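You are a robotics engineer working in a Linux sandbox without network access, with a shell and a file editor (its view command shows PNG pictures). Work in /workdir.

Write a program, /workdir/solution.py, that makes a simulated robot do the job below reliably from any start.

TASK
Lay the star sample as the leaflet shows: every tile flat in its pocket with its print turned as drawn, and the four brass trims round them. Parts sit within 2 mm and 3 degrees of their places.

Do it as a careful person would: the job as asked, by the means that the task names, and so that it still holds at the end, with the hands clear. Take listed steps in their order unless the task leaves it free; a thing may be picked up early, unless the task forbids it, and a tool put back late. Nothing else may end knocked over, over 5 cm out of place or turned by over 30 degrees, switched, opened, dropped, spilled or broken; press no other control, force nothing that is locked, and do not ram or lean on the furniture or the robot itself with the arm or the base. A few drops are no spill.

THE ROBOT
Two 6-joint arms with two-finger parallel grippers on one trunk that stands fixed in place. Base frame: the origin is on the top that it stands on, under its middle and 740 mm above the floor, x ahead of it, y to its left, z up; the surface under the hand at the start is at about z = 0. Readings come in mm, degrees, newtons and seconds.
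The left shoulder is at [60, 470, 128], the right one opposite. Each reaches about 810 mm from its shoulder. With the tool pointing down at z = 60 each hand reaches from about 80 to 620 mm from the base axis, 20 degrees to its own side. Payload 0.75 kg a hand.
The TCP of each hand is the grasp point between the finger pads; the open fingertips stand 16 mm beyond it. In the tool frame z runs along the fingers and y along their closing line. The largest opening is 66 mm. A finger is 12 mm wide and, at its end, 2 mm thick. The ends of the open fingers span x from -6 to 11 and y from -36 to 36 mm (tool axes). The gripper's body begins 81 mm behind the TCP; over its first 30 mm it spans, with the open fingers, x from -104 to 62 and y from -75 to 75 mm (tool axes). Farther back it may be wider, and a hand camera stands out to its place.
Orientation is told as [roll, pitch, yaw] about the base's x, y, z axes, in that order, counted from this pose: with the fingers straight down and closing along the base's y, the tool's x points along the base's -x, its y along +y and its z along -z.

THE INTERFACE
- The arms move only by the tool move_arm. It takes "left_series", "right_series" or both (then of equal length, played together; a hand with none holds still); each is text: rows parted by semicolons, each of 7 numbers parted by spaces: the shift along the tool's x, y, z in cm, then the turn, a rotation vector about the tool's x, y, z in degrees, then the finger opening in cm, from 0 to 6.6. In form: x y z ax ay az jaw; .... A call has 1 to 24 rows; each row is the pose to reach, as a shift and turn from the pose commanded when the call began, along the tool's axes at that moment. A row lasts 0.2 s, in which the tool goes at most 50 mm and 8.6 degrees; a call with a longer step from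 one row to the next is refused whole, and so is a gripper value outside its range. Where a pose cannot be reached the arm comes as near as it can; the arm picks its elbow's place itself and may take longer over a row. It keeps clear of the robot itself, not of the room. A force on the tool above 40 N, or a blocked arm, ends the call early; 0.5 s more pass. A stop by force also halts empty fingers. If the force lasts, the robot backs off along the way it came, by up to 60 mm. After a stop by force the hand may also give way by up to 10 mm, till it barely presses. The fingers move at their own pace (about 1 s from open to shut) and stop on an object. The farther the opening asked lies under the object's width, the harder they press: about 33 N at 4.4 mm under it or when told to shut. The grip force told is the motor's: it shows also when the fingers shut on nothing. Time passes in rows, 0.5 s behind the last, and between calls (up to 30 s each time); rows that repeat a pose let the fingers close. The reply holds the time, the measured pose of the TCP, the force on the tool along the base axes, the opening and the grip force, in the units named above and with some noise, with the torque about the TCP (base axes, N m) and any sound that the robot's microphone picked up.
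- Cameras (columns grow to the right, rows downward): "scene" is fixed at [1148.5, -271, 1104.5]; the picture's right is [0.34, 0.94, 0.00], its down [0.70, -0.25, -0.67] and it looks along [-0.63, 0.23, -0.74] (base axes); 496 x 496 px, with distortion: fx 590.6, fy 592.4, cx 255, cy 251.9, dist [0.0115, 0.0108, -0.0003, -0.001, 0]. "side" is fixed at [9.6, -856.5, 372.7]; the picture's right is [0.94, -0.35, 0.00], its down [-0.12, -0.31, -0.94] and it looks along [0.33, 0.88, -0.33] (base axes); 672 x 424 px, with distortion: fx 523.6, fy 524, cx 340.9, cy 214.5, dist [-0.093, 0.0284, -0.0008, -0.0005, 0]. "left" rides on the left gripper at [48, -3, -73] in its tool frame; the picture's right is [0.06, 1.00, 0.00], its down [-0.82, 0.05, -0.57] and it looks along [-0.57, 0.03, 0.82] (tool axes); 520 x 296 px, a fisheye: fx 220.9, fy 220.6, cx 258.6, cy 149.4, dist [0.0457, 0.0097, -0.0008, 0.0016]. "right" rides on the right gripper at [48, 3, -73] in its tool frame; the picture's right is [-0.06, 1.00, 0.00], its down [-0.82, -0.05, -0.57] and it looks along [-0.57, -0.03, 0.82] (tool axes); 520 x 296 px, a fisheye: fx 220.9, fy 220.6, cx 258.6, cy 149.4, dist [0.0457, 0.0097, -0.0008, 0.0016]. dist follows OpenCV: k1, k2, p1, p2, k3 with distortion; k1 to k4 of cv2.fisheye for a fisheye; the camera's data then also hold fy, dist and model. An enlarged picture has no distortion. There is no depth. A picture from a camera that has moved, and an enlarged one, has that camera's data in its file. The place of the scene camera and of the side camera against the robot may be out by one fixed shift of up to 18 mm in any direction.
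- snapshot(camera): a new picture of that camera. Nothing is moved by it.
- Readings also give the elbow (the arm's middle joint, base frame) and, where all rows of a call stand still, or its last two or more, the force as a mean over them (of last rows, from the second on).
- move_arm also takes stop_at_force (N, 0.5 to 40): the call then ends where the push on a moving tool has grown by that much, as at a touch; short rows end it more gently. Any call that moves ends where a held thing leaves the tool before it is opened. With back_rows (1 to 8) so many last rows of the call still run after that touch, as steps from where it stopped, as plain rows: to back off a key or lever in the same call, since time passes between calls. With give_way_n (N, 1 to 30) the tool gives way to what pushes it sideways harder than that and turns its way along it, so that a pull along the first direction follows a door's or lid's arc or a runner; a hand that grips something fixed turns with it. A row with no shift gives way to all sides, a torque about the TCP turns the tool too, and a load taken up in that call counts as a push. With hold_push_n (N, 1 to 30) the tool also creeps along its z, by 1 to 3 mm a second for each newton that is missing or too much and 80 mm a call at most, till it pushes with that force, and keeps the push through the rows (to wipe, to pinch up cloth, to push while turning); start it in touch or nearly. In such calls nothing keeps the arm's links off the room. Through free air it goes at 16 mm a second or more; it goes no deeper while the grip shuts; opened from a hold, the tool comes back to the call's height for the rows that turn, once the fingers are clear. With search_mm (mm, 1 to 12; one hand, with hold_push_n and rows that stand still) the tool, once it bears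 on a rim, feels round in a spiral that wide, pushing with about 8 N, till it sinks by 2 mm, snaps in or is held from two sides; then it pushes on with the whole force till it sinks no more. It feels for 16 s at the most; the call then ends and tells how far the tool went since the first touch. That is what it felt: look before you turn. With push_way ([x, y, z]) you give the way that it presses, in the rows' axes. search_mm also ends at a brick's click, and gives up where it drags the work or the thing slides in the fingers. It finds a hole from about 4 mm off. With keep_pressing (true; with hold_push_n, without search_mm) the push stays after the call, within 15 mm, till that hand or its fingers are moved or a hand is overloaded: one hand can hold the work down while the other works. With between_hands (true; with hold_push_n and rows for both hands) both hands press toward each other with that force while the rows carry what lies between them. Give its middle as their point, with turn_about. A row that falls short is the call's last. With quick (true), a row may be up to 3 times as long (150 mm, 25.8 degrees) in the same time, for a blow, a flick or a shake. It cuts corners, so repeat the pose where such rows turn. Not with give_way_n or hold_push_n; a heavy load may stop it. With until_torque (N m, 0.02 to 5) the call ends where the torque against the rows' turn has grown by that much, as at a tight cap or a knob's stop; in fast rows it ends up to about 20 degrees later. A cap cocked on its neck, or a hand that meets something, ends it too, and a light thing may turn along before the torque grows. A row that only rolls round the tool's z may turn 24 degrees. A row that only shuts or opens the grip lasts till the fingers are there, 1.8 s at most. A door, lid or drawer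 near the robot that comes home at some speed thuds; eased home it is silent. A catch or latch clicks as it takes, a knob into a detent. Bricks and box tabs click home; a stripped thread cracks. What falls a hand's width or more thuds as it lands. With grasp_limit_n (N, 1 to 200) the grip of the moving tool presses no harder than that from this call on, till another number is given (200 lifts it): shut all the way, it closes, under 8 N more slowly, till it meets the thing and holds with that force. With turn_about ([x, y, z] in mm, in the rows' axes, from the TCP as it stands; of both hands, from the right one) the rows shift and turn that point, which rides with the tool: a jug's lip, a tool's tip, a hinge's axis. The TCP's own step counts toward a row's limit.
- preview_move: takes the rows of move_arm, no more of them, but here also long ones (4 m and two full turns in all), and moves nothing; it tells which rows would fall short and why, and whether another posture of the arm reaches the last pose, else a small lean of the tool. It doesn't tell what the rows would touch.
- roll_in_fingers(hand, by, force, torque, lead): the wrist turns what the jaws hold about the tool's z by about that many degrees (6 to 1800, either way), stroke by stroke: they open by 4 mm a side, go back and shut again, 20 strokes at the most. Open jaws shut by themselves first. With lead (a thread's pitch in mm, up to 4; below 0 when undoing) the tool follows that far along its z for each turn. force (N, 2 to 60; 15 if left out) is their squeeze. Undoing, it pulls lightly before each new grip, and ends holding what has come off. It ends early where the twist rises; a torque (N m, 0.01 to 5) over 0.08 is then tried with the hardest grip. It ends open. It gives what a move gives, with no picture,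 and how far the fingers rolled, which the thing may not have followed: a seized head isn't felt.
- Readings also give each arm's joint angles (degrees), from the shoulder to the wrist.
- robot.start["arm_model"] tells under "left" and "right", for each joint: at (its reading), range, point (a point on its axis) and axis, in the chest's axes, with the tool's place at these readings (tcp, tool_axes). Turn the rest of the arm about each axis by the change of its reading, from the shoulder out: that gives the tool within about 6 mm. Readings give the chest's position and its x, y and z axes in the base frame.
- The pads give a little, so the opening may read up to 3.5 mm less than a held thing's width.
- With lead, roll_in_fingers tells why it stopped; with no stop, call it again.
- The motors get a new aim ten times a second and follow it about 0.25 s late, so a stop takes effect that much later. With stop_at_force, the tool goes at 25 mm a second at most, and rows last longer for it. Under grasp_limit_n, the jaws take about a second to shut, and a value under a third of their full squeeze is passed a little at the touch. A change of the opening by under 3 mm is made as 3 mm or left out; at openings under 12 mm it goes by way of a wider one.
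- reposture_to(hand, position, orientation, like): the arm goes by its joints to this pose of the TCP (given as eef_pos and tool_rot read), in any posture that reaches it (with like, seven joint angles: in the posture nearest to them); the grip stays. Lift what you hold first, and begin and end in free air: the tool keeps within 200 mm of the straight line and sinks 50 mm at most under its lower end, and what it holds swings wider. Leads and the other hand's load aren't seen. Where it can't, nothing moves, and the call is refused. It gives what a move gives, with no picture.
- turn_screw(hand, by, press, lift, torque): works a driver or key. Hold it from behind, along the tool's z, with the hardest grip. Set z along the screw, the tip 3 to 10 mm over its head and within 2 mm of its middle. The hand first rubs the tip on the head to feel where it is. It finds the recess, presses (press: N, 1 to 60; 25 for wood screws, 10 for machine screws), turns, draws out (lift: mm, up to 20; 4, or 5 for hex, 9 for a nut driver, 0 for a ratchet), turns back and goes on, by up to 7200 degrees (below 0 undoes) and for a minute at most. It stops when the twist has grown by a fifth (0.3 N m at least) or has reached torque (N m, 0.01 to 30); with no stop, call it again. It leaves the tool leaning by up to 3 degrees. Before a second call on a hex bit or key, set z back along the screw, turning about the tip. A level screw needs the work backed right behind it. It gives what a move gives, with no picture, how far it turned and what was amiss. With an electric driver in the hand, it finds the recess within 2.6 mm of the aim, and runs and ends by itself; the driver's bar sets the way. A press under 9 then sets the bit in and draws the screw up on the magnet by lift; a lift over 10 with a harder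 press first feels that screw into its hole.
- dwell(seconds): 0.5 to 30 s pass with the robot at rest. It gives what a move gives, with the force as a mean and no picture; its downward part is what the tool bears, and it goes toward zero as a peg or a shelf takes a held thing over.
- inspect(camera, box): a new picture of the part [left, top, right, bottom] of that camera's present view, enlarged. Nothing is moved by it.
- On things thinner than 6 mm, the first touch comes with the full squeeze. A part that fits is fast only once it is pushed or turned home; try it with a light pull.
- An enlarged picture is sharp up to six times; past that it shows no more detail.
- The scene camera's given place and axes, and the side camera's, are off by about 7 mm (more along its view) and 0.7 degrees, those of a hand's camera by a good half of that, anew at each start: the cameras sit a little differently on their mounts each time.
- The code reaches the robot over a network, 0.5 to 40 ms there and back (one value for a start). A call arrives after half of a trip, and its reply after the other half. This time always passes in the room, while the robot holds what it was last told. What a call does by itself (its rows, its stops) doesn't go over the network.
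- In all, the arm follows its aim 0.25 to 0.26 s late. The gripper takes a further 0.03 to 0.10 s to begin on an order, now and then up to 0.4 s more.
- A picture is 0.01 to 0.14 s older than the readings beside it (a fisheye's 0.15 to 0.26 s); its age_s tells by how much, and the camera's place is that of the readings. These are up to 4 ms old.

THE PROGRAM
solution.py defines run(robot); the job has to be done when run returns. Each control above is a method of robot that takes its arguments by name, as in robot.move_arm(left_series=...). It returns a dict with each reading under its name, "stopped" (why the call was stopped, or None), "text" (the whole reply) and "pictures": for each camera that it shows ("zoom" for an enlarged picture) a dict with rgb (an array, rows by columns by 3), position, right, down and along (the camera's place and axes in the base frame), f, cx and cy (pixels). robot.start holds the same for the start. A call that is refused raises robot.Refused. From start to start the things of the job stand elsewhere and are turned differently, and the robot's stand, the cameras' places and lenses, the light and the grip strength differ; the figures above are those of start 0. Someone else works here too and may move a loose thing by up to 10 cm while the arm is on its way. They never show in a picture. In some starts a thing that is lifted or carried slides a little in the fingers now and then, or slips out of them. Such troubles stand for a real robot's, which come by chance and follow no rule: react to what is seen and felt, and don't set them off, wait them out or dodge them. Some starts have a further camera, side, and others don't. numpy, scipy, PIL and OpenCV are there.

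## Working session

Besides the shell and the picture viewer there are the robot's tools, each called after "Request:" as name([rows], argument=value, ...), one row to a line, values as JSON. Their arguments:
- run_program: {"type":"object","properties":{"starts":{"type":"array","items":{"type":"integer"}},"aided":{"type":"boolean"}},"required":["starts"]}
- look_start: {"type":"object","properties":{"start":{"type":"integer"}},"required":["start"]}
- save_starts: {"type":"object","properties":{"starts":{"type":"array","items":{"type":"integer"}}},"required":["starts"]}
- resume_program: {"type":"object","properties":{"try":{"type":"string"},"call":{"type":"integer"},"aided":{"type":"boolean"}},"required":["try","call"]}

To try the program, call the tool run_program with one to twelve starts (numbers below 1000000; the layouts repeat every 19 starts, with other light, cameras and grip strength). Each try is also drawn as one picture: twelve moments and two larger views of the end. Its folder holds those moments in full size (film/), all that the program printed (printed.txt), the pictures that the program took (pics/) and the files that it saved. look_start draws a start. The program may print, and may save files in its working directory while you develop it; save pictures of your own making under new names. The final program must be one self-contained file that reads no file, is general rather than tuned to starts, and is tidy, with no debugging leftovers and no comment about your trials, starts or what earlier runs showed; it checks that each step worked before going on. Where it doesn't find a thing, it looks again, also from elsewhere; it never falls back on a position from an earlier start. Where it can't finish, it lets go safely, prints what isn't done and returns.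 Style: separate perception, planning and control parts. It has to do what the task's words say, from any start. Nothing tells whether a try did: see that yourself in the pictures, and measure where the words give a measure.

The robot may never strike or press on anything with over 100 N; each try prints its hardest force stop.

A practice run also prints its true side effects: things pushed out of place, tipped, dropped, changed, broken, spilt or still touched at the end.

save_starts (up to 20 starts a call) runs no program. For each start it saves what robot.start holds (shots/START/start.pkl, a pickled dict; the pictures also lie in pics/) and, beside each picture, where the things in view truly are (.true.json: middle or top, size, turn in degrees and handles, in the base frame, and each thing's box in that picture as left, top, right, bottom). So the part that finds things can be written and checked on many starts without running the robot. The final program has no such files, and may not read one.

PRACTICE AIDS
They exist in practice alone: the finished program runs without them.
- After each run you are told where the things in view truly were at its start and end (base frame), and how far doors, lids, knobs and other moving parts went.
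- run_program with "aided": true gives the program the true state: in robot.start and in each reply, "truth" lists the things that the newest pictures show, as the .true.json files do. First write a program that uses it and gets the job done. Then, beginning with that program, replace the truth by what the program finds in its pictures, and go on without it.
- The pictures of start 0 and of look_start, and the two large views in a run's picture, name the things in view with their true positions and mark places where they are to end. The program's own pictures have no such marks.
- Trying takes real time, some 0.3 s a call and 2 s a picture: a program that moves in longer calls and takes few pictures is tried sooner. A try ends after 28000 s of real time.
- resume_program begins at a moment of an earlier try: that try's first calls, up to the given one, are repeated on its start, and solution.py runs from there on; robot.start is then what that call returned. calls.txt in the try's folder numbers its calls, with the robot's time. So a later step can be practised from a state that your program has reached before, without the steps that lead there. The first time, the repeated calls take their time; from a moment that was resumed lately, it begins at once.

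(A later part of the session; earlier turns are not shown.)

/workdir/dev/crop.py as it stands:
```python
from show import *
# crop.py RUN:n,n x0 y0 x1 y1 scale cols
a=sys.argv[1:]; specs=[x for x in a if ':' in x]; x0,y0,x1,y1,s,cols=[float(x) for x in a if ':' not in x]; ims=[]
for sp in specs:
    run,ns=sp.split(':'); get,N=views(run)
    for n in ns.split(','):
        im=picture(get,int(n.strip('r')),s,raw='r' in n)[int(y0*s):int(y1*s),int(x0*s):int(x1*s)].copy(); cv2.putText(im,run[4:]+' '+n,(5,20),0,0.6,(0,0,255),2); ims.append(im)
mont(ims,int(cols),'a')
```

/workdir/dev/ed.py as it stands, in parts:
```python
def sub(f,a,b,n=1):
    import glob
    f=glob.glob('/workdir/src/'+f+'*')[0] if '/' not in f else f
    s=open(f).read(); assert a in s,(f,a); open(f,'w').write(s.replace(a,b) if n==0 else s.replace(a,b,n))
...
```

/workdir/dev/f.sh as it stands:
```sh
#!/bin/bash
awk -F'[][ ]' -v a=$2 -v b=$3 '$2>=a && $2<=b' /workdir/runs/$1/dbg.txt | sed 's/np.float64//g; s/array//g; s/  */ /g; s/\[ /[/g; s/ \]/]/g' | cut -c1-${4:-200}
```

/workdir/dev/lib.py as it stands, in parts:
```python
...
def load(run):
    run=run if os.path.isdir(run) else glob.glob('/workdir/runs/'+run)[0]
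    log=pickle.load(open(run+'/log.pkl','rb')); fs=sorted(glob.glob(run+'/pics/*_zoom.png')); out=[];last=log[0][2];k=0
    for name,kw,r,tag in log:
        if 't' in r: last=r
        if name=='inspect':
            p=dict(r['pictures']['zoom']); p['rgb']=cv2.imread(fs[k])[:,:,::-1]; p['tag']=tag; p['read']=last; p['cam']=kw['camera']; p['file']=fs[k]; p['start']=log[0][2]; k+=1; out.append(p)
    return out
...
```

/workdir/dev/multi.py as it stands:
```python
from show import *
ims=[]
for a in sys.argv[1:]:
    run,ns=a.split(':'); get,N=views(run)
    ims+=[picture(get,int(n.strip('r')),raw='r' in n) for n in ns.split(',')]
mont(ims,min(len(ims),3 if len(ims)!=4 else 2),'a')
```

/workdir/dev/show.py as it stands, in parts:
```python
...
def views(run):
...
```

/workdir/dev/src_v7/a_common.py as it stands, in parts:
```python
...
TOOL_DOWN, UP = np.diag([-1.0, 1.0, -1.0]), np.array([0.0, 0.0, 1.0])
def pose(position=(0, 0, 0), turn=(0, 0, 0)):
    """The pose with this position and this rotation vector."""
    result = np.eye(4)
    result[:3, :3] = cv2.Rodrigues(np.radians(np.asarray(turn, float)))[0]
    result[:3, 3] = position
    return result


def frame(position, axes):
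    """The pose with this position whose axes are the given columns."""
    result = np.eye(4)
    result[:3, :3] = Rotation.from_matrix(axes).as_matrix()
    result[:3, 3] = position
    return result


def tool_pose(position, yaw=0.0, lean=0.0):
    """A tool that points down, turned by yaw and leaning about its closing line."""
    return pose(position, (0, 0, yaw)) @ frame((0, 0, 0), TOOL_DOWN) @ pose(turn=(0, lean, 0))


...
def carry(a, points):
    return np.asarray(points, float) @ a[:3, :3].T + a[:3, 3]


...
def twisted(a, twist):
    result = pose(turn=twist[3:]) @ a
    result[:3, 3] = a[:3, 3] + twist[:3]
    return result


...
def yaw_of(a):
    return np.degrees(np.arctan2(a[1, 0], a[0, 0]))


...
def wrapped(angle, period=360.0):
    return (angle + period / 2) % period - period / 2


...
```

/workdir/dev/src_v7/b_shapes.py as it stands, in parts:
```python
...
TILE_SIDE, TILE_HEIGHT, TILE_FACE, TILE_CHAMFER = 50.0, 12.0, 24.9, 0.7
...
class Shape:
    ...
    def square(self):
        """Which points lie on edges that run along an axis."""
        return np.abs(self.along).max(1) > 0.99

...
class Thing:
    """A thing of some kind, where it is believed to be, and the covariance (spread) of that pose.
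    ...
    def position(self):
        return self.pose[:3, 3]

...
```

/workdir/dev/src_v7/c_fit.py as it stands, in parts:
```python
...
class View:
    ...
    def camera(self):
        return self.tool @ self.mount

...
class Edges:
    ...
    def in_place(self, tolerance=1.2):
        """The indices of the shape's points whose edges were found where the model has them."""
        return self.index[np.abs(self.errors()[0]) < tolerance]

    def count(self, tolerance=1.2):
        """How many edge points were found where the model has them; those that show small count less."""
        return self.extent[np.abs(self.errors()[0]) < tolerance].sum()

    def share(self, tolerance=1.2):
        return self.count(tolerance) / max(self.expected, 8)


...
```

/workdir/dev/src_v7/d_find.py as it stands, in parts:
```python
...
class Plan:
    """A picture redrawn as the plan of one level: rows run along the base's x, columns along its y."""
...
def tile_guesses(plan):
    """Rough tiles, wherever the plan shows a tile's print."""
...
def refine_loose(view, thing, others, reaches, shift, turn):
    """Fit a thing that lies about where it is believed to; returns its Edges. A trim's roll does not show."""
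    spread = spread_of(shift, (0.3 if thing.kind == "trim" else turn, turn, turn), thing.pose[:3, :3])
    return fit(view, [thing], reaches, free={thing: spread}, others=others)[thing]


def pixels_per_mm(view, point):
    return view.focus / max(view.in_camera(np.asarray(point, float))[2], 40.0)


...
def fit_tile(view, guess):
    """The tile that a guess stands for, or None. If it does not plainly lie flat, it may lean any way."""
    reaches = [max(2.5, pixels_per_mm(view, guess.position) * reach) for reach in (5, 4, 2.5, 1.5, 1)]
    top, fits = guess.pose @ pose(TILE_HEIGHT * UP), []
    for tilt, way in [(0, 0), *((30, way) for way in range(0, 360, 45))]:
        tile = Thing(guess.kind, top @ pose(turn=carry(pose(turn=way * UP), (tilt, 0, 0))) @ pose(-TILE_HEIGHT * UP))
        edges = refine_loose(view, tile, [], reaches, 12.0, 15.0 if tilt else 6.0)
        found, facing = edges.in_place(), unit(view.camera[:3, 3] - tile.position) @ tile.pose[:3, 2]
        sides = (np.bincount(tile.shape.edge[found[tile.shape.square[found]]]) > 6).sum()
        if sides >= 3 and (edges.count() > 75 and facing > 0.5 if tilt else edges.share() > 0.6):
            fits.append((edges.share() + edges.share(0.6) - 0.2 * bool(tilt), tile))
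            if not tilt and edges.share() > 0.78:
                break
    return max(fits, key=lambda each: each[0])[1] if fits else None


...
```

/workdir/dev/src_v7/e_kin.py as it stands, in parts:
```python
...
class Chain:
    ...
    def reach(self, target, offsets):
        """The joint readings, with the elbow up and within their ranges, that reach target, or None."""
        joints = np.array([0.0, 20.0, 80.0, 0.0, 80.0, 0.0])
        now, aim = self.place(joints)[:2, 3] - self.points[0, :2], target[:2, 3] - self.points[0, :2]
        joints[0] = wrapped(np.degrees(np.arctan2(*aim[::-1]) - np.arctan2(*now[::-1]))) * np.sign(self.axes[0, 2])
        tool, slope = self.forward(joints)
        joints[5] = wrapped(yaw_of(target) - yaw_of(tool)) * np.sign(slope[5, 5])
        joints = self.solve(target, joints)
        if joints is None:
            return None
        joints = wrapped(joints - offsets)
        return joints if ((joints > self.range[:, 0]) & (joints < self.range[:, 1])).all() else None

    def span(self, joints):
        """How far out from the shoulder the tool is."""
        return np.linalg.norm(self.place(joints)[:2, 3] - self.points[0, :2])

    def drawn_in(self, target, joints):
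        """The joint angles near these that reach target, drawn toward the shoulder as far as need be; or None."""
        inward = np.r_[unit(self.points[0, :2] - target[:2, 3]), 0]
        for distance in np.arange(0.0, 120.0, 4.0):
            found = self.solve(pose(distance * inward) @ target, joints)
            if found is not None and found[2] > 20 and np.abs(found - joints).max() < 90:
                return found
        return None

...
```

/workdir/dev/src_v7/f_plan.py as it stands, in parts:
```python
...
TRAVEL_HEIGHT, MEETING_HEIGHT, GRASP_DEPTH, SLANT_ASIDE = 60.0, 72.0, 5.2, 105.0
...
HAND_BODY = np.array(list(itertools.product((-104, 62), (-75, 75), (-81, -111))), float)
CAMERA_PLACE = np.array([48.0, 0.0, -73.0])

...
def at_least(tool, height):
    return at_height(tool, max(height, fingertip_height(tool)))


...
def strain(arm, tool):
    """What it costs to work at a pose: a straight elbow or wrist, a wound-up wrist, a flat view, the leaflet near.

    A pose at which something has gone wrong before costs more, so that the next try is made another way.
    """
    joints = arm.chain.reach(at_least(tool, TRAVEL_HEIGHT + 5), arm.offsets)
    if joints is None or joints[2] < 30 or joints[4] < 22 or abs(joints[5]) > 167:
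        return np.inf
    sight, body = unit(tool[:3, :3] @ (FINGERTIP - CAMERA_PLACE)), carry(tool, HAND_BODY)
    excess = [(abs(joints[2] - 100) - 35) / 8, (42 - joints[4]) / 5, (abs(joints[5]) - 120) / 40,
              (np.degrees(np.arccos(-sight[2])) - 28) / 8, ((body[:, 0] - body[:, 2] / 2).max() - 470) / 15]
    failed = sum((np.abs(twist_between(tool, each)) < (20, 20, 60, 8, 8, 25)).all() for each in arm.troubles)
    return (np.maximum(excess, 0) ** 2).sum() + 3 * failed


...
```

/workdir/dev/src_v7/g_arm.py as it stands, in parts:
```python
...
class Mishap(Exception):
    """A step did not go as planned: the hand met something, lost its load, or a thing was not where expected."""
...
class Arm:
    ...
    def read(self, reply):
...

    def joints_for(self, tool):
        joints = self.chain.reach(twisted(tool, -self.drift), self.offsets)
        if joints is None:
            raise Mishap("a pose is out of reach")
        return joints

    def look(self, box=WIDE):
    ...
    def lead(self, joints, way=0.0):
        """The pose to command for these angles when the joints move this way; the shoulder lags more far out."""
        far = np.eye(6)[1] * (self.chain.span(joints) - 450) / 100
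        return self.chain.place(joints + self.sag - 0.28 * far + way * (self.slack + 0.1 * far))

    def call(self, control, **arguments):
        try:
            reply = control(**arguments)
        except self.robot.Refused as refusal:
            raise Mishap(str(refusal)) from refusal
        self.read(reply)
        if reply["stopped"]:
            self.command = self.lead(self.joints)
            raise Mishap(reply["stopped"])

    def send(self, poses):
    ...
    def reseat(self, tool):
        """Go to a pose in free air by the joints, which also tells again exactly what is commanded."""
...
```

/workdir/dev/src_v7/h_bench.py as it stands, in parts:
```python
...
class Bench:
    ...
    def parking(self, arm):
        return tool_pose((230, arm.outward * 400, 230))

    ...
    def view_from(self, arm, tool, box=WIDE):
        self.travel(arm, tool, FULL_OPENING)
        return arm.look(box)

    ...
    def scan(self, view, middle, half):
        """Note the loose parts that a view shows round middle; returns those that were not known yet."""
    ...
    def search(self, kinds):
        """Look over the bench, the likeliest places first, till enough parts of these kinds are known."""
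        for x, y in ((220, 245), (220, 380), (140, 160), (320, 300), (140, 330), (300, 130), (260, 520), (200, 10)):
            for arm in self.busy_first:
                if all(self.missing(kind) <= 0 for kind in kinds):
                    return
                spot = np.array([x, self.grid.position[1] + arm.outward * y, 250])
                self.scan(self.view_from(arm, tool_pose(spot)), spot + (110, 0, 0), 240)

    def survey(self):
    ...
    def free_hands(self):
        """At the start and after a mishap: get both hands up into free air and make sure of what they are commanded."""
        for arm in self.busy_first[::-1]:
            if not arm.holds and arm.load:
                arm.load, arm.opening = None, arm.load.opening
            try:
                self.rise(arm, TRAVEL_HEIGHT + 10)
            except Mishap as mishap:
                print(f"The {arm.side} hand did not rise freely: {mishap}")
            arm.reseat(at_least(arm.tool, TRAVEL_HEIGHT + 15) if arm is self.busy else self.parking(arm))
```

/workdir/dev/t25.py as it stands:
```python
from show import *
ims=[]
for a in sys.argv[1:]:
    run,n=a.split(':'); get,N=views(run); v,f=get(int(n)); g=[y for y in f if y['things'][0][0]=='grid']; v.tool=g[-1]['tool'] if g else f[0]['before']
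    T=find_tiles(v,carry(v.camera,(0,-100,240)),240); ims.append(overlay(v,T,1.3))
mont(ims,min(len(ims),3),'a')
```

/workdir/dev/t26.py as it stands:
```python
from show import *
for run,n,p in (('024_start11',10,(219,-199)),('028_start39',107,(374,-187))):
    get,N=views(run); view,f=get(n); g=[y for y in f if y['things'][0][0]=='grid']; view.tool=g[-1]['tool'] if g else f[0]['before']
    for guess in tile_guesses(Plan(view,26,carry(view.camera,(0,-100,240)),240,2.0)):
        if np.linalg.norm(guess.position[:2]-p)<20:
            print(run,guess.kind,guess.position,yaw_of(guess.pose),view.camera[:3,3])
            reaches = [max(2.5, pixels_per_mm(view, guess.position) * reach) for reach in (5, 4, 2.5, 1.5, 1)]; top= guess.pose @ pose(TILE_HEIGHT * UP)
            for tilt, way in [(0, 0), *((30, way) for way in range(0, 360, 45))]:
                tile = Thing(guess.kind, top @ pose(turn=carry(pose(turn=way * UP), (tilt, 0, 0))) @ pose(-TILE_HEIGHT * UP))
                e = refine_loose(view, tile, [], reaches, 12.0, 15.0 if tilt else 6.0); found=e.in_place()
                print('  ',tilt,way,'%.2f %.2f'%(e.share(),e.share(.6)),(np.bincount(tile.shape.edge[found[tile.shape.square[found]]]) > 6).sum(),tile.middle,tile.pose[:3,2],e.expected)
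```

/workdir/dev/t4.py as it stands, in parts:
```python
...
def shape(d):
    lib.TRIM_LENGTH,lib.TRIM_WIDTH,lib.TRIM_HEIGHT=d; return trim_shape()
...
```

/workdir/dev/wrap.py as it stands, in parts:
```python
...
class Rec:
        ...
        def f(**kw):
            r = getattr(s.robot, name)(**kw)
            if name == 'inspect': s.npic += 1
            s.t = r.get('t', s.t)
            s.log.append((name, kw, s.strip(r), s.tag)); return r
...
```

```bash
cd /workdir/dev; cat > t30.py <<'E'
import pickle,sys,glob,numpy as np
exec(''.join(open(f).read() for f in sorted(glob.glob('/workdir/src/[a-f]_*.py'))))
np.set_printoptions(precision=0,suppress=True,linewidth=200)
rows=[]
for r in sorted(glob.glob('/workdir/runs/02[6-9]*')):
    try: L=pickle.load(open(r+'/log.pkl','rb'))
    except Exception: continue
    for k,(name,kw,d,_) in enumerate(L):
        for side in ('left','right'):
            if side+'_series' in kw:
                T=frame(d[side+'_eef_pos'],Rotation.from_euler("xyz", d[side+"_tool_rot"], degrees=True).as_matrix() @ TOOL_DOWN)
                b=carry(T,HAND_BODY); w=carry(T,(0,0,-160))
                rows.append((np.linalg.norm(w[:2]),b[:,0].min(),np.linalg.norm(b[:,:2],axis=1).min(),any('out of reach' in key and 'body' in str(d[key]) for key in d),r[-11:],k,T[:3,3],w))
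rows.sort(key=lambda r:r[0])
for r in rows[:30]: print('%.0f %.0f %.0f'%r[:3],*r[3:])
E
python3 t30.py
```

```text
42 -74 68 True 029_start45 593 [ 70.  41. 120.] [ -0.  42. 263.]
45 -79 73 True 029_start45 596 [ 64.  41. 121.] [ -2.  45. 266.]
46 -84 70 True 029_start45 591 [ 63.  40. 125.] [-13.  44. 266.]
47 -76 71 True 029_start45 599 [ 65.  40. 117.] [  3.  47. 264.]
56 -90 63 True 029_start45 595 [ 65.  46. 118.] [ -9.  55. 260.]
63 -91 59 True 029_start45 598 [ 65.  49. 120.] [ -6.  63. 262.]
72 -92 56 True 029_start45 601 [ 65.  52. 123.] [ -2.  72. 267.]
96 -87 50 False 029_start45 603 [ 75.  58. 119.] [ -1.  96. 254.]
98 -1 61 False 028_start29 468 [115.  12. 161.] [ 96.  16. 320.]
104 -6 34 False 029_start45 587 [112.  33. 160.] [ 97.  38. 319.]
108 -28 35 False 029_start45 610 [ 78.  71. 207.] [ 36. 102. 359.]
115 1 59 False 029_start42 1310 [ 155. -166.  253.] [ 95. -65. 360.]
129 -15 57 False 029_start42 768 [152.  78. 142.] [ 63. 113. 271.]
130 -14 58 False 029_start42 766 [152.  80. 126.] [ 63. 113. 254.]
135 41 80 False 029_start50 614 [ 206. -104.  127.] [129. -38. 251.]
135 42 80 False 029_start50 741 [ 206. -105.  127.] [129. -38. 251.]
143 36 53 False 029_start45 585 [155.  25. 160.] [140.  31. 319.]
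144 76 128 False 029_start46 437 [244.  83. 128.] [136.  48. 241.]
149 67 121 False 029_start46 427 [233.  79. 127.] [142.  48. 255.]
153 28 34 False 029_start51 648 [165. -22. 161.] [152. -14. 320.]
158 79 106 False 028_start29 467 [151.  23.  78.] [158.   2. 236.]
158 79 106 False 028_start29 466 [151.  23.  34.] [158.   1. 192.]
158 79 105 False 028_start29 465 [151.  22.  33.] [158.   1. 192.]
158 79 105 False 028_start29 463 [150.  23.  76.] [158.  -0. 234.]
158 79 104 False 028_start29 464 [150.  21.  40.] [158.  -1. 198.]
159 79 105 False 028_start29 462 [150.  23.  76.] [159.  -0. 234.]
163 32 77 False 029_start50 247 [ 185. -139.  129.] [  86. -139.  254.]
163 31 78 False 029_start50 248 [ 186. -139.  129.] [  85. -140.  254.]
164 79 86 False 028_start29 482 [150.   1.  75.] [158. -45. 228.]
164 79 85 False 028_start29 479 [151.  -0.  32.] [158. -45. 186.]
```

View /workdir/start0/pics/000_scene.png

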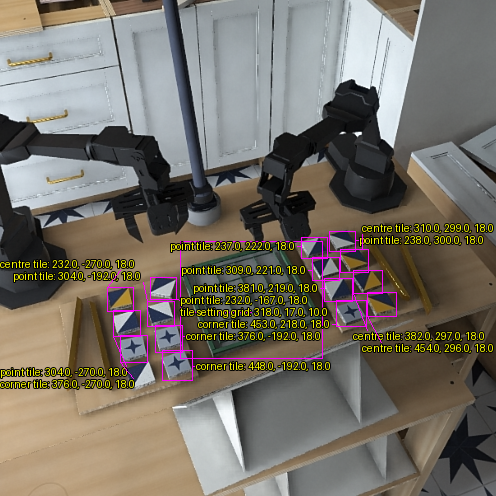

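```bash
cd /workdir/dev; cat ed.py; cat > e12.py <<'E'
from ed import *
sub('e_','''        joints = wrapped(joints - offsets)
        return joints if ((joints > self.range[:, 0]) & (joints < self.range[:, 1])).all() else None
''','''        joints = wrapped(joints - offsets)
        return joints if self.allows(joints) else None

    def allows(self, joints, margin=1.0):
        return ((joints > self.range[:, 0] + margin) & (joints < self.range[:, 1] - margin)).all()
''')
sub('e_','''            if found is not None and found[2] > 20 and np.abs(found - joints).max() < 90:''','''            if found is not None and found[2] > 20 and self.allows(found, 3.0) and np.abs(found - joints).max() < 90:''')
sub('f_','''    """What it costs to work at a pose: a straight elbow or wrist, a wound-up wrist, a flat view, the leaflet near.
''','''    """What it costs to work at a pose: a joint near its end, a flat view, the leaflet or the robot's trunk near.
''')
sub('f_','''joints[2] < 30 or joints[4] < 22 or abs(joints[5]) > 167:''','''joints[2] < 30 or not 22 < joints[4] < 121 or abs(joints[5]) > 167:''')
sub('f_','''((body[:, 0] - body[:, 2] / 2).max() - 470) / 15]''','''((body[:, 0] - body[:, 2] / 2).max() - 470) / 15,
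              (120 - np.linalg.norm(carry(tool, WRIST)[:2])) / 10]''')
sub('f_','''CAMERA_PLACE = np.array([48.0, 0.0, -73.0])''','''CAMERA_PLACE, WRIST = np.array([48.0, 0.0, -73.0]), np.array([0.0, 0.0, -160.0])''')
sub('g_','''    def joints_for(self, tool):
        joints = self.chain.reach(twisted(tool, -self.drift), self.offsets)
        if joints is None:
            raise Mishap("a pose is out of reach")
        return joints
''','''    def reaches(self, tool):
        return self.chain.reach(twisted(tool, -self.drift), self.offsets) is not None

    def joints_for(self, tool):
        if not self.reaches(tool):
            raise Mishap("a pose is out of reach")
        return self.chain.reach(twisted(tool, -self.drift), self.offsets)
''')
sub('g_','''        if reply["stopped"]:
            self.command = self.lead(self.joints)
            raise Mishap(reply["stopped"])
''','''        if reply["stopped"] or "out of reach" in reply["text"]:
            self.command = self.lead(self.joints)
            raise Mishap(reply["stopped"] or "the arm fell short of its way")
''')
sub('h_','''            arm.reseat(at_least(arm.tool, TRAVEL_HEIGHT + 15) if arm is self.busy else self.parking(arm))
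''','''            above = at_least(arm.tool, TRAVEL_HEIGHT + 15)
            arm.reseat(above if arm is self.busy and arm.reaches(above) else self.parking(arm))
''')
sub('h_','''                self.scan(self.view_from(arm, tool_pose(spot)), spot + (110, 0, 0), 240)
''','''                if strain(arm, tool_pose(spot)) < np.inf:
                    self.scan(self.view_from(arm, tool_pose(spot)), spot + (110, 0, 0), 240)
''')
E
python3 e12.py; grep -n "def multi\|argv" multi.py crop.py t25.py t26.py | head; ./f.sh 029_start43 60 100 200
```

```text
def sub(f,a,b,n=1):
    import glob
    f=glob.glob('/workdir/src/'+f+'*')[0] if '/' not in f else f
    s=open(f).read(); assert a in s,(f,a); open(f,'w').write(s.replace(a,b) if n==0 else s.replace(a,b,n))
def cut(f,a,b,new):
    """replace from the start of a up to (not including) b"""
    import glob
    f=glob.glob('/workdir/src/'+f+'*')[0] if '/' not in f else f
    s=open(f).read(); i=s.index(a); j=s.index(b,i+1) if b else len(s); open(f,'w').write(s[:i]+new+s[j:])
multi.py:3:for a in sys.argv[1:]:
crop.py:3:a=sys.argv[1:]; specs=[x for x in a if ':' in x]; x0,y0,x1,y1,s,cols=[float(x) for x in a if ':' not in x]; ims=[]
t25.py:3:for a in sys.argv[1:]:
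[61 p21 t112] miss [0.4 0.77 -9.29 -0.14 -0.11 0.2] held 0.93 seen [-0.21 0.33 0.1 0.07 -0.22 0.08] -> [-0.08 0.28 -0.01 -0.03] grid 0.91 [0.57 0.66 0.23 0.06]
[63 p22 t113] miss [0.6 -0.22 -1.13 -0.75 -0.2 -0.24] held 0.93 seen [-0.2 0.33 0.05 0.07 -0.31 0.05] -> [-0.07 0.28 -0.04 -0.05] grid 0.91 [-0.34 -1.14 -0.49 0.12]
[65 p23 t115] miss [-0.08 -0.19 -0.33 -0.71 -0.06 -0.14] held 0.93 seen [-0.24 0.34 0.09 0.07 -0.35 0.03] -> [-0.08 0.29 -0.02 -0.05] grid 0.94 [-0.27 0.75 -0.08 -0.03]
[68 p24 t118] misfit [0.22 0.28] [0.12 0.51 -0.74 0.33 -0.78 -0.13] grid 1.00 [0.51 0.07 1.43 -0.15]
[68 p24 t118] left the centre tile of step 2 at (-26, 26) mm from the grid's middle from [306.45 297.51 13.6] yaw 0 lean 0 gap 7.0 shift 0 slot yaw -83
[72 p25 t129] above part 1.00 seen [-0.7 -0.33 -2.07 -0.52 -0.78 -0.19] -> [-0.81 -0.15 -1.79] z 11.8 tilt 0.0
[74 p26 t131] miss [-0.24 -0.85 -12.48 -0.07 -0.12 0.32] part 0.86 seen [0.02 -0.38 -0.42 -0.78 -0.65 0.08] -> [-0.05 -0.1 -0.18] z 11.6 tilt 0.1
[76 p27 t133] miss [-0.41 -0.32 0.48 1.04 -0.95 -0.14] part 0.86 seen [-0.22 -0.11 -0.33 -0.74 -0.68 0.07] -> [-0.27 0.16 -0.11] z 11.5 tilt 0.1
[77 p27 t134] gripped 49.1 [2.35 0. 22.55] [0.3 0.5 0.44 0.4 0.38 0.6] [-1. 1.2 0.]
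[79 p28 t136] lifted held 0.91 seen [-0.19 -0.29 0.43 -0.04 -0.08 0.2] -> [-0.05 -0.24 0.17 0.01]
[80 p28 t138] DROP centre [299.3 164.87 71.54]
[82 p28 t141] MISHAP chaos: the held thing left the tool
[99 p33 t187] FOUND None
```

```bash
cd /workdir/dev; cat multi.py t25.py t26.py show.py; python3 multi.py 029_start43:29,30,31,32,33
```

```text
from show import *
ims=[]
for a in sys.argv[1:]:
    run,ns=a.split(':'); get,N=views(run)
    ims+=[picture(get,int(n.strip('r')),raw='r' in n) for n in ns.split(',')]
mont(ims,min(len(ims),3 if len(ims)!=4 else 2),'a')
from show import *
ims=[]
for a in sys.argv[1:]:
    run,n=a.split(':'); get,N=views(run); v,f=get(int(n)); g=[y for y in f if y['things'][0][0]=='grid']; v.tool=g[-1]['tool'] if g else f[0]['before']
    T=find_tiles(v,carry(v.camera,(0,-100,240)),240); ims.append(overlay(v,T,1.3))
mont(ims,min(len(ims),3),'a')
from show import *
for run,n,p in (('024_start11',10,(219,-199)),('028_start39',107,(374,-187))):
    get,N=views(run); view,f=get(n); g=[y for y in f if y['things'][0][0]=='grid']; view.tool=g[-1]['tool'] if g else f[0]['before']
    for guess in tile_guesses(Plan(view,26,carry(view.camera,(0,-100,240)),240,2.0)):
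        if np.linalg.norm(guess.position[:2]-p)<20:
            print(run,guess.kind,guess.position,yaw_of(guess.pose),view.camera[:3,3])
            reaches = [max(2.5, pixels_per_mm(view, guess.position) * reach) for reach in (5, 4, 2.5, 1.5, 1)]; top= guess.pose @ pose(TILE_HEIGHT * UP)
            for tilt, way in [(0, 0), *((30, way) for way in range(0, 360, 45))]:
                tile = Thing(guess.kind, top @ pose(turn=carry(pose(turn=way * UP), (tilt, 0, 0))) @ pose(-TILE_HEIGHT * UP))
                e = refine_loose(view, tile, [], reaches, 12.0, 15.0 if tilt else 6.0); found=e.in_place()
                print('  ',tilt,way,'%.2f %.2f'%(e.share(),e.share(.6)),(np.bincount(tile.shape.edge[found[tile.shape.square[found]]]) > 6).sum(),tile.middle,tile.pose[:3,2],e.expected)
from lib import *
def views(run):
    run=run if os.path.isdir(run) else glob.glob('/workdir/runs/'+run)[0]
    log=pickle.load(open(run+'/log.pkl','rb')); fs=sorted(glob.glob(run+'/pics/*_zoom.png'),key=lambda f:int(os.path.basename(f).split('_')[0])); F=pickle.load(open(run+'/fits.pkl','rb'))
    ps=[r['pictures']['zoom'] for n,k,r,t in log if n=='inspect']
    def get(n,which=-1,before=False):
        p=dict(ps[n]); p['rgb']=cv2.imread(fs[n])[:,:,::-1]; f=[x for x in F if x['n']==n and not(x['things'] and x['things'][0][0]=='fingers')]
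        if not f: return View(p,np.eye(4),np.eye(4),66),[]
        return View(p,f[which]['mount'],f[which]['before' if before else 'tool'],f[which]['opening'],f[which]['white']),[x for x in f if x['things']]
    return get,len(ps)
def picture(get,n,s=1.0,raw=False):
    v,f=get(n); im=draw(v,{},s)
    for x in ([] if raw else f[-2:] if len(f)<6 else f):
        v.tool=x['tool']
        for kind,P,c,e in x['things']:
            t=Thing(kind,P); sh=t.shape; Q=carry(P,sh.point); sight=unit(v.camera[:3,3]-Q)@P[:3,:3]; use=((sh.first*sight).sum(1)>sh.grazing)!=((sh.second*sight).sum(1)>sh.grazing); use&=v.in_camera(Q)[:,2]>10
            col=dict(centre=(0,0,255),point=(0,255,0),corner=(255,0,255),trim=(255,255,0),grid=(0,255,255)).get(kind)
            for a in v.project(Q[use]):
                if np.abs(a).max()<2000: cv2.circle(im,tuple((((a+.5)*s-.5)*16).astype(int)),10,col,-1,cv2.LINE_AA,4)
    cv2.putText(im,str(n),(5,20),0,0.7,(0,0,255),2); return im
if __name__=='__main__':
    get,N=views(sys.argv[1]); ns=sys.argv[2:]
    mont([picture(get,int(n.strip('r')),raw='r' in n) for n in ns],min(len(ns),3 if len(ns)!=4 else 2),'a')
```

View /workdir/view/a.png

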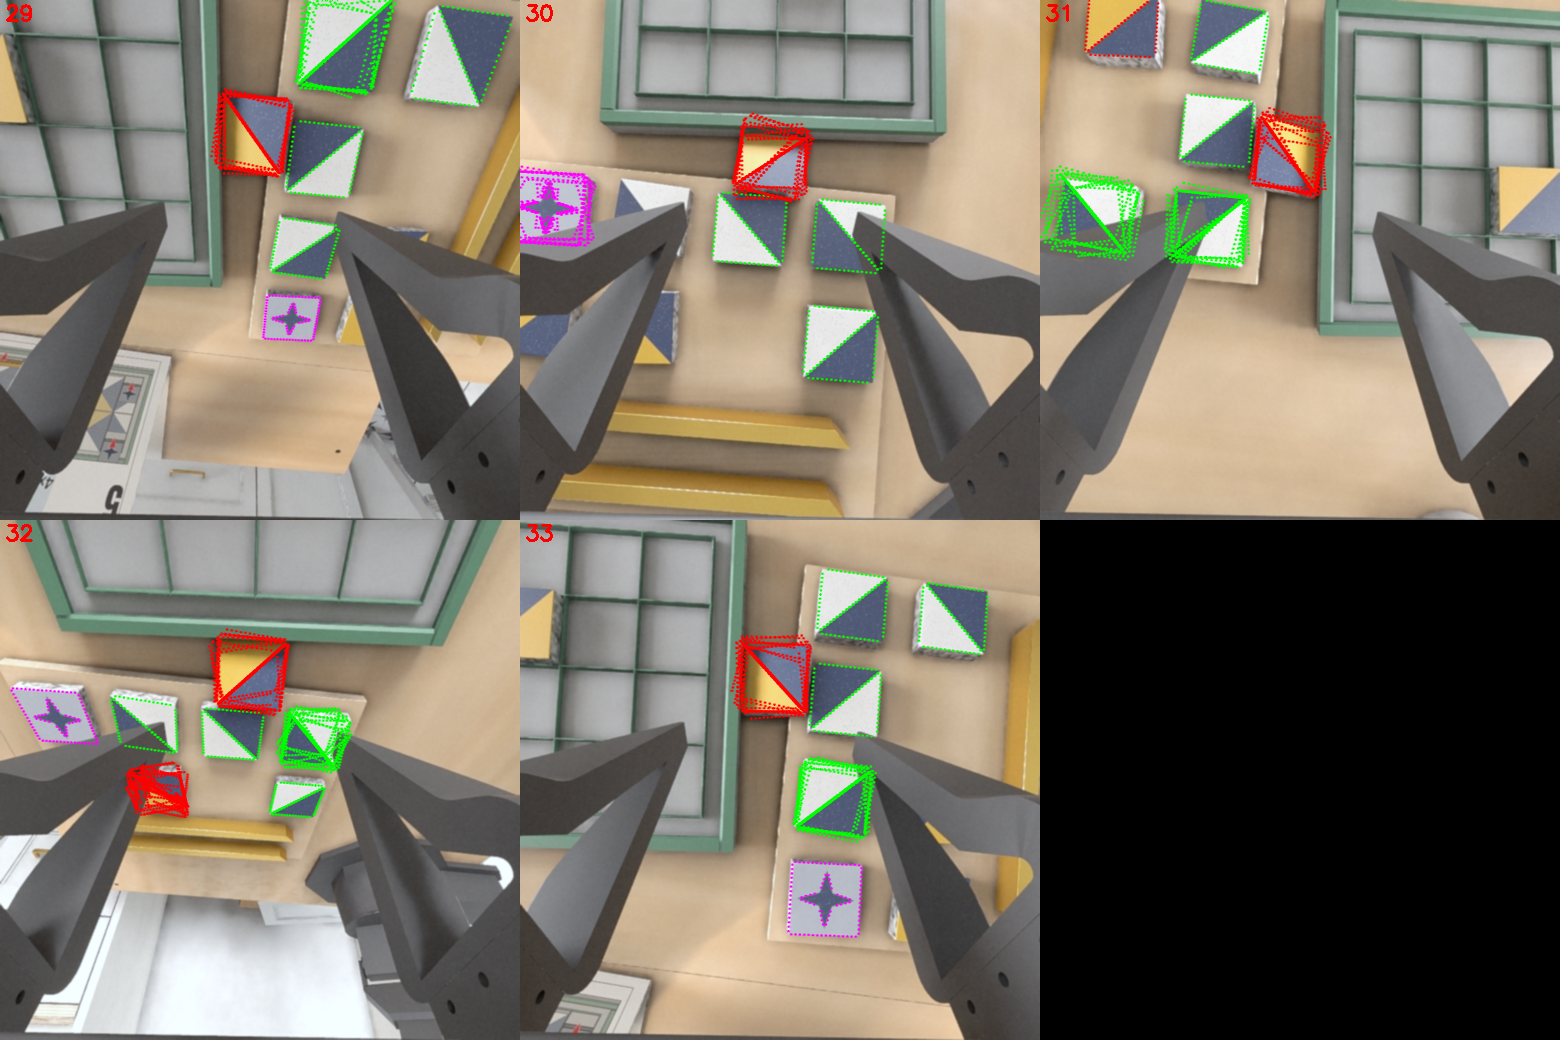

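```bash
cd /workdir/dev; cat > t26.py <<'E'
from show import *
for a in sys.argv[1:]:
    run,n,x,y=a.split(':'); n=int(n); p=(float(x),float(y))
    get,N=views(run); view,f=get(n); g=[y for y in f if y['things'][0][0]=='grid']; view.tool=g[-1]['tool'] if g else f[0]['before']
    for guess in tile_guesses(Plan(view,26,p,100,2.0)):
        if np.linalg.norm(guess.position[:2]-p)<25:
            print(run,guess.kind,guess.position,yaw_of(guess.pose),view.camera[:3,3], fit_tile(view,guess))
            reaches = [max(2.5, pixels_per_mm(view, guess.position) * reach) for reach in (5, 4, 2.5, 1.5, 1)]; top= guess.pose @ pose(TILE_HEIGHT * UP)
            for tilt, way in [(0, 0), *((30, way) for way in range(0, 360, 45))]:
                tile = Thing(guess.kind, top @ pose(turn=carry(pose(turn=way * UP), (tilt, 0, 0))) @ pose(-TILE_HEIGHT * UP))
                e = refine_loose(view, tile, [], reaches, 12.0, 15.0 if tilt else 6.0); found=e.in_place()
                print('  ',tilt,way,'%.2f %.2f'%(e.share(),e.share(.6)),(np.bincount(tile.shape.edge[found[tile.shape.square[found]]]) > 6).sum(),tile.middle,tile.pose[:3,2],e.expected,'%.0f'%e.count(), np.bincount(tile.shape.edge[found])[np.unique(tile.shape.edge[found])])
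E
python3 t26.py 029_start43:29:301:170 029_start43:33:301:170; python3 crop.py 029_start43:r29,r33 150 70 350 250 4 2
```

```text
029_start43 centre [301. 170.  14.] -90.00000000000001 [296.33 167.78 249.53] None
   0 0 0.45 0.38 1 [299.86 167.81  16.61] [-0.01  0.01  1.  ] 98 44 [ 4  6  5 17 12]
   30 0 0.39 0.39 1 [301.52 166.85  22.26] [-0.44  0.05  0.9 ] 98 38 [ 6  2 16 14]
   30 45 0.55 0.46 2 [301.06 169.75  21.71] [-0.28 -0.35  0.89] 98 54 [ 5  7  4 10 17 11]
   30 90 0.74 0.68 3 [300.5  171.47  16.18] [ 0.02 -0.44  0.9 ] 98 72 [12 19  9 18 14]
   30 135 0.63 0.57 3 [299.48 171.83  20.43] [ 0.24 -0.45  0.86] 98 62 [ 7 18 11 17  8]
   30 180 0.33 0.29 1 [296.75 167.93  20.61] [ 0.46 -0.04  0.89] 98 32 [ 5  3 17  7]
   30 225 0.51 0.45 1 [298.99 166.86  23.07] [0.3  0.38 0.88] 98 50 [ 3 15 11 18  4]
   30 270 0.62 0.55 2 [301.41 167.62  23.89] [0.03 0.39 0.92] 98 60 [ 4 19  8 17 14]
   30 315 0.49 0.42 2 [302.38 167.15  22.3 ] [-0.34  0.25  0.91] 98 48 [ 9  7  2 17 13]
029_start43 centre [305. 170.  14.] -82.50000000000001 [388.28 175.11 227.2 ] None
   0 0 0.35 0.32 0 [303.28 168.3   20.21] [0.01 0.01 1.  ] 98 34 [ 4  6  4 16  4]
   30 0 0.35 0.35 1 [305.43 167.04  21.67] [-0.41  0.08  0.91] 98 34 [ 6 16 14]
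   30 45 0.47 0.42 2 [304.52 169.35  23.65] [-0.17 -0.35  0.92] 98 46 [ 6  1 11 17 11]
   30 90 0.71 0.66 3 [303.17 171.25  19.68] [-0.02 -0.44  0.9 ] 98 70 [11 20  7 18 14]
   30 135 0.37 0.34 0 [300.25 169.23  21.3 ] [ 0.38 -0.31  0.87] 98 36 [ 4 10 16  6]
   30 180 0.36 0.33 1 [299.95 166.91  21.19] [0.47 0.11 0.88] 98 36 [ 3  6 16 11]
   30 225 0.44 0.38 0 [303.62 169.24  19.04] [0.27 0.4  0.87] 98 43 [17  5 16  6]
   30 270 0.44 0.40 0 [304.11 165.78  21.62] [-0.09  0.43  0.9 ] 98 43 [ 6 16  3 16  2]
   30 315 0.41 0.40 0 [306.65 167.79  21.01] [-0.39  0.31  0.87] 98 40 [ 2 17 16  3]
```

View /workdir/view/a.png

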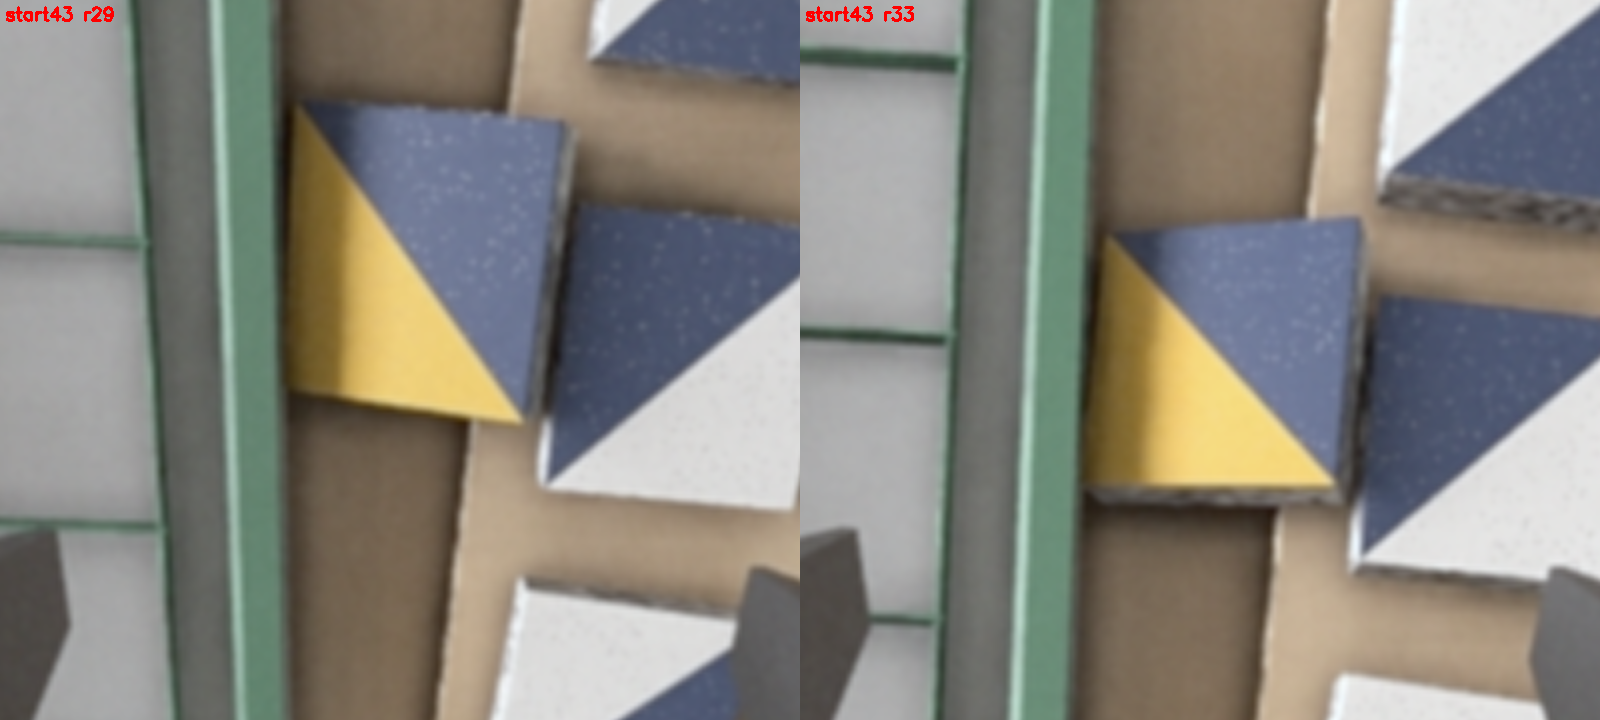

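```bash
cd /workdir/dev; cat t18.py lib.py | head -60; sed -i 's/edges.count() > 75 and facing/edges.count() > 66 and facing/' ../src/d_find.py
```

```text
# find_tiles on all views in which it was used, old against new
from show import *
old={}
for f in sorted(glob.glob('/workdir/dev/src_v6/[a-d]_*.py')): exec(open(f).read(),old)
for run in sorted(r for a in sys.argv[1:] for r in glob.glob('/workdir/runs/'+a)):
    if not os.path.exists(run+"/states.pkl"): continue
    get,N=views(run); F=pickle.load(open(run+'/fits.pkl','rb')); S=pickle.load(open(run+'/states.pkl','rb'))
    log=pickle.load(open(run+'/log.pkl','rb')); calls=[i for i,x in enumerate(log) if x[0]=='inspect']
    for x in F:
        if not x['things'] and x['tool'][2,3]>125 and x['n']>8:
            n=x['n']; v,f=get(n); g=[y for y in f if y['things'][0][0]=='grid']; v.tool=g[-1]['tool'] if g else x['tool']
            if v.size[1]!=v.size[0] or abs(v.focus-get(9)[0].focus)>1: continue
            ks=[k for k in S if k<=calls[n]]; d=pickle.loads(S[max(ks)]) if ks else dict(laid=[])
            laid=[Thing(y[0],y[1]) for y in d['laid'] if y]
            if len(laid)>16: continue
            mid=carry(v.camera,(0,-100,240)); t0=time.time(); a=find_tiles(v,mid,240,laid); t1=time.time(); b=old['find_tiles'](v,mid,240,laid); t2=time.time()
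            def only(A,B): return [(t.kind,t.middle.round().tolist(),round(tilt_of(t.pose))) for t in A if not any(is_same(t,u) and np.linalg.norm(t.position-u.position)<2 for u in B)]
            if only(a,b) or only(b,a): print(os.path.basename(run),n,len(a),len(b),'%.1f %.1f s'%(t1-t0,t2-t1),'new',only(a,b),'old',only(b,a),flush=True)
import glob,pickle,sys,os,time
def dbg(*a): print(*a)
for _f in sorted(glob.glob('/workdir/src/[a-z]_*.py')): exec(compile(open(_f).read(),_f,'exec'))
from mont import mont
from scipy.optimize import least_squares
np.set_printoptions(precision=2,suppress=True,linewidth=200)
def load(run):
    run=run if os.path.isdir(run) else glob.glob('/workdir/runs/'+run)[0]
    log=pickle.load(open(run+'/log.pkl','rb')); fs=sorted(glob.glob(run+'/pics/*_zoom.png')); out=[];last=log[0][2];k=0
    for name,kw,r,tag in log:
        if 't' in r: last=r
        if name=='inspect':
            p=dict(r['pictures']['zoom']); p['rgb']=cv2.imread(fs[k])[:,:,::-1]; p['tag']=tag; p['read']=last; p['cam']=kw['camera']; p['file']=fs[k]; p['start']=log[0][2]; k+=1; out.append(p)
    return out
def read_pose(r,side): return frame(r[side+'_eef_pos'],Rotation.from_euler('xyz',r[side+'_tool_rot'],degrees=True).as_matrix()@TOOL_DOWN)
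def mkview(p,fix=np.eye(4),white=(1,1,1)):
    T=read_pose(p['read'],p['cam']); C=frame(p['position'],np.array([p['right'],p['down'],p['along']]).T)
    return View(p,fix@inverse(T)@C,T,p['read'][p['cam']+'_grip_width'],white)
def draw(view,found,s=1.5,gamma=0.7):
    im=cv2.resize((255*np.clip(view.rgb[:,:,::-1]/255,0,1)**gamma).astype(np.uint8),None,fx=s,fy=s,interpolation=cv2.INTER_CUBIC)
    for e in found.values():
        err,_,pts=e.errors(); u=view.project(pts)
        for a,b,r in zip(u,e.pixels,err):
            c=(0,255,0) if abs(r)<0.6 else (0,255,255) if abs(r)<1.2 else (0,0,255)
            cv2.circle(im,tuple((((a+.5)*s-.5)*16).astype(int)),16,c,-1,cv2.LINE_AA,4)
    return im
RUNS=sorted(glob.glob('/workdir/runs/009_*'))
import json
def dataset(tags):
    """yields (K, side, tag, view with predicted tool, truth things)"""
    OUT=pickle.load(open('/workdir/dev/g1.pkl','rb'))
    for run in RUNS:
        K=run.split('start')[1]; tr=json.load(open(f'/workdir/shots/{K}/pics/000_scene.true.json'))['things']; ps=load(run)
        G=pose((*tr[0]['centre'][:2],0),(0,0,wrapped(tr[0]['yaw'],90)))
        for side in ('left','right'):
            os_=[o for o in OUT if o['K']==K and o['side']==side]; ch=Chain(ps[0]['start'],side); fix=os_[0]['fix']
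            A=[];b=[]
            for o in os_:
                T,J=ch.forward(o['q']); d=ch.solve(o['T'],o['q'])-o['q']; W=np.diag([1,1,1,3,3,3.]); A.append(W@J); b.append(W@J@d)
            off=np.linalg.lstsq(np.vstack(A),np.concatenate(b),rcond=None)[0]
            p0=[p for p in ps if p['file']==os_[0]['file']][0]; v=mkview(p0,fix); v.tool=os_[0]['T']
            X=carry(G,[((i-1.5)*53,(j-1.5)*53,14) for i in range(4) for j in range(4)]); X=X[v.shows(X,v.cover([]),30)]
```

```bash
cd /workdir/dev; ./f.sh 029_start46 180 300 210 | grep -v " miss "; grep -c . ../runs/029_start46/dbg.txt; grep -E "^\[[0-9]+ p[0-9]+ t[0-9]+\] (DROP|MISHAP|FOUND|NOT|COAX|ASIDE)" ../runs/029_start46/dbg.txt | cut -c1-150 | head -40
```

```text
[183 p66 t300] gripped 49.1 [0.65 0. 23.85] [0.25 0.5 0.34 0.4 0.38 0.6] [-1.1 -1. -0.3]
[185 p67 t302] lifted held 0.99 seen [-0.03 -0.02 0.03 -0.04 -0.16 0.2] -> [0. -0.01 0. -0.03]
[186 p67 t307] DROP point [369.8 -27.08 75.73]
[188 p67 t309] MISHAP chaos: the held thing left the tool
[193 p68 t315] FOUND ('point', ([382.46, -15.96, 20.52]), -14, 0)
[193 p68 t315] right the point tile of step 3 at (80, -27) mm from the grid's middle from [382.43 -15.93 14.52] yaw 180 lean 18 gap 7.0 shift 0 slot yaw -180
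[196 p69 t326] above part 0.83 seen [-1.03 0.17 4.06 -0.42 0.5 1.] -> [-0.91 0.19 3.67] z 18.2 tilt 0.0
[205 p73 t334] gripped 49.4 [1.73 0. 24.76] [0.33 0.5 0.49 0.4 0.36 0.6] [-1.5 -2.4 -0.3]
[207 p74 t336] held 0.36753232037239364
[207 p74 t336] MISHAP the part cannot be made out in the fingers
[218 p75 t359] FOUND ('point', ([383.92, -16.32, 21.44]), -15, 1)
[218 p75 t359] left the point tile of step 3 at (80, -27) mm from the grid's middle from [383.87 -16.31 15.44] yaw 180 lean 26 gap 7.0 shift 0 slot yaw -180
[223 p76 t375] above part 0.97 seen [-0.26 0.1 1.8 -0.04 0.27 0.14] -> [-0.13 0.13 1.65] z 17.1 tilt 0.0
[230 p79 t382] gripped 49.3 [-0.64 -0. 24.02] [0.41 0.5 0.54 0.4 0.37 0.6] [1. -2.4 0.2]
[232 p80 t384] held 0.4852111038186186
[232 p80 t384] MISHAP the part cannot be made out in the fingers
[246 p81 t414] FOUND ('point', ([384.23, -16.66, 22.]), -18, 0)
[246 p81 t414] right the point tile of step 3 at (-80, -26) mm from the grid's middle from [384.18 -16.64 16.] yaw 0 lean -10 gap 7.0 shift 0 slot yaw 90
[248 p82 t420] above part 0.66 seen [1.95 -0.43 0.26 0.18 0.52 -1.89] -> [2.19 -0.46 0.05] z 16.0 tilt 0.0
[254 p85 t425] lost part 0.54 [0.15 -0.19 -0.16 -0.04 0.33 -0.28]
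[254 p85 t425] MISHAP a point part is not where it was
[259 p86 t435] FOUND ('point', ([384.16, -16.65, 22.04]), -18, 1)
[259 p86 t435] left the point tile of step 3 at (80, -27) mm from the grid's middle from [384.11 -16.64 16.04] yaw 180 lean 18 gap 7.0 shift 0 slot yaw -180
[264 p87 t451] above part 0.91 seen [-0.39 0.21 3.03 -0.15 0.32 0.3] -> [-0.24 0.2 2.64] z 18.7 tilt 0.0
[271 p90 t458] gripped 49.3 [-0.34 -0. 24.88] [0.39 0.5 0.83 0.4 0.37 0.6] [2. -1.5 -0.2]
[273 p91 t461] lifted held 0.71 seen [-0.39 -0.33 1.76 0.01 -0.23 -0.21] -> [-0.08 -0.38 0.9 -0.07]
[275 p92 t463] over held 0.73 seen [-0.58 -0.39 2. -0.02 -0.22 -0.25] -> [-0.14 -0.43 0.95 -0.06] grid 0.92 [0.48 -1.83 -0.09 -0.26]
[288 p98 t473] misfit [0.22 0.18] [-0.05 0.05 0.67 0.44 -0.01 -0.12] grid 0.95 [-0.36 0.55 0.14 0.01]
[288 p98 t473] right the point tile of step 3 at (-80, -26) mm from the grid's middle from [445.41 -272.24 14.12] yaw 90 lean 0 gap 7.0 shift 0 slot yaw -180
[293 p99 t489] above part 1.00 seen [0.48 1.34 -0.88 0.35 -0.73 0.19] -> [0.34 1.35 -0.91] z 13.2 tilt 0.0
[300 p102 t495] gripped 49.1 [2.98 -0. 23.14] [0.27 0.5 0.36 0.4 0.36 0.6] [3.6 1.2 -0.1]
200
[62 p22 t124] DROP centre [316.52 204.72  74.34]
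[64 p22 t127] MISHAP chaos: the held thing left the tool
[69 p23 t135] FOUND ('centre', array([318.83, 209.92,  30.68]), -117, 1)
[148 p57 t241] DROP point [312.19 107.75  76.43]
[150 p57 t244] MISHAP chaos: the held thing left the tool
[156 p58 t255] FOUND ('point', array([323.59, 101.67,  27.08]), -73, 1)
[167 p62 t275] DROP point [362.32  68.03  74.87]
[169 p62 t278] MISHAP chaos: the held thing left the tool
[174 p63 t283] FOUND ('point', array([375.78,  68.57,  22.19]), -85, 0)
[186 p67 t307] DROP point [369.8  -27.08  75.73]
[188 p67 t309] MISHAP chaos: the held thing left the tool
[193 p68 t315] FOUND ('point', array([382.46, -15.96,  20.52]), -14, 0)
[207 p74 t336] MISHAP the part cannot be made out in the fingers
[218 p75 t359] FOUND ('point', array([383.92, -16.32,  21.44]), -15, 1)
[232 p80 t384] MISHAP the part cannot be made out in the fingers
[246 p81 t414] FOUND ('point', array([384.23, -16.66,  22.  ]), -18, 0)
[254 p85 t425] MISHAP a point part is not where it was
[259 p86 t435] FOUND ('point', array([384.16, -16.65,  22.04]), -18, 1)
[303 p103 t501] DROP point [286.12 -86.89  74.62]
[305 p103 t503] MISHAP chaos: the held thing left the tool
[310 p104 t509] FOUND ('point', array([290.77, -83.63,  25.87]), 71, 0)
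[334 p115 t535] MISHAP no point part can be taken
[341 p116 t548] FOUND ('point', array([322.17, 100.95,  26.91]), -73, 0)
[341 p116 t548] MISHAP no point part can be taken
[346 p117 t558] FOUND ('point', array([322.05, 100.87,  27.04]), -73, 1)
[346 p117 t558] MISHAP no point part can be taken
[351 p118 t568] FOUND ('point', array([322.21, 101.05,  26.83]), -73, 0)
[351 p118 t568] MISHAP no point part can be taken
[356 p119 t578] FOUND ('point', array([322.1 , 100.87,  27.24]), -73, 1)
[356 p119 t578] MISHAP no point part can be taken
[363 p121 t595] FOUND ('point', array([321.75,  97.83,  21.14]), -73, 3)
[363 p121 t595] MISHAP no point part can be taken
[369 p123 t609] FOUND ('point', array([321.06, 102.99,  27.74]), -73, 11)
[375 p126 t619] MISHAP a point part is not where it was
[381 p127 t631] FOUND ('point', array([375.63,  68.51,  23.43]), -86, 0)
[381 p127 t631] MISHAP no point part can be taken
[385 p128 t635] FOUND ('point', array([375.65,  68.47,  23.13]), -86, 0)
[406 p137 t663] MISHAP no point part can be taken
[413 p139 t676] FOUND ('point', array([320.89,  99.14,  22.12]), -74, 0)
[413 p139 t676] MISHAP no point part can be taken
```

```bash
cd /workdir/dev; python3 multi.py 029_start46:23,58,73,74,80,85; (cd /workdir/dev; sed -i "s#src_v6#src_v7#" t18.py; nohup python3 t18.py '028_*' '029_start4[3-8]' > t18.out 2>&1 &)
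```

```text
(no output)
```

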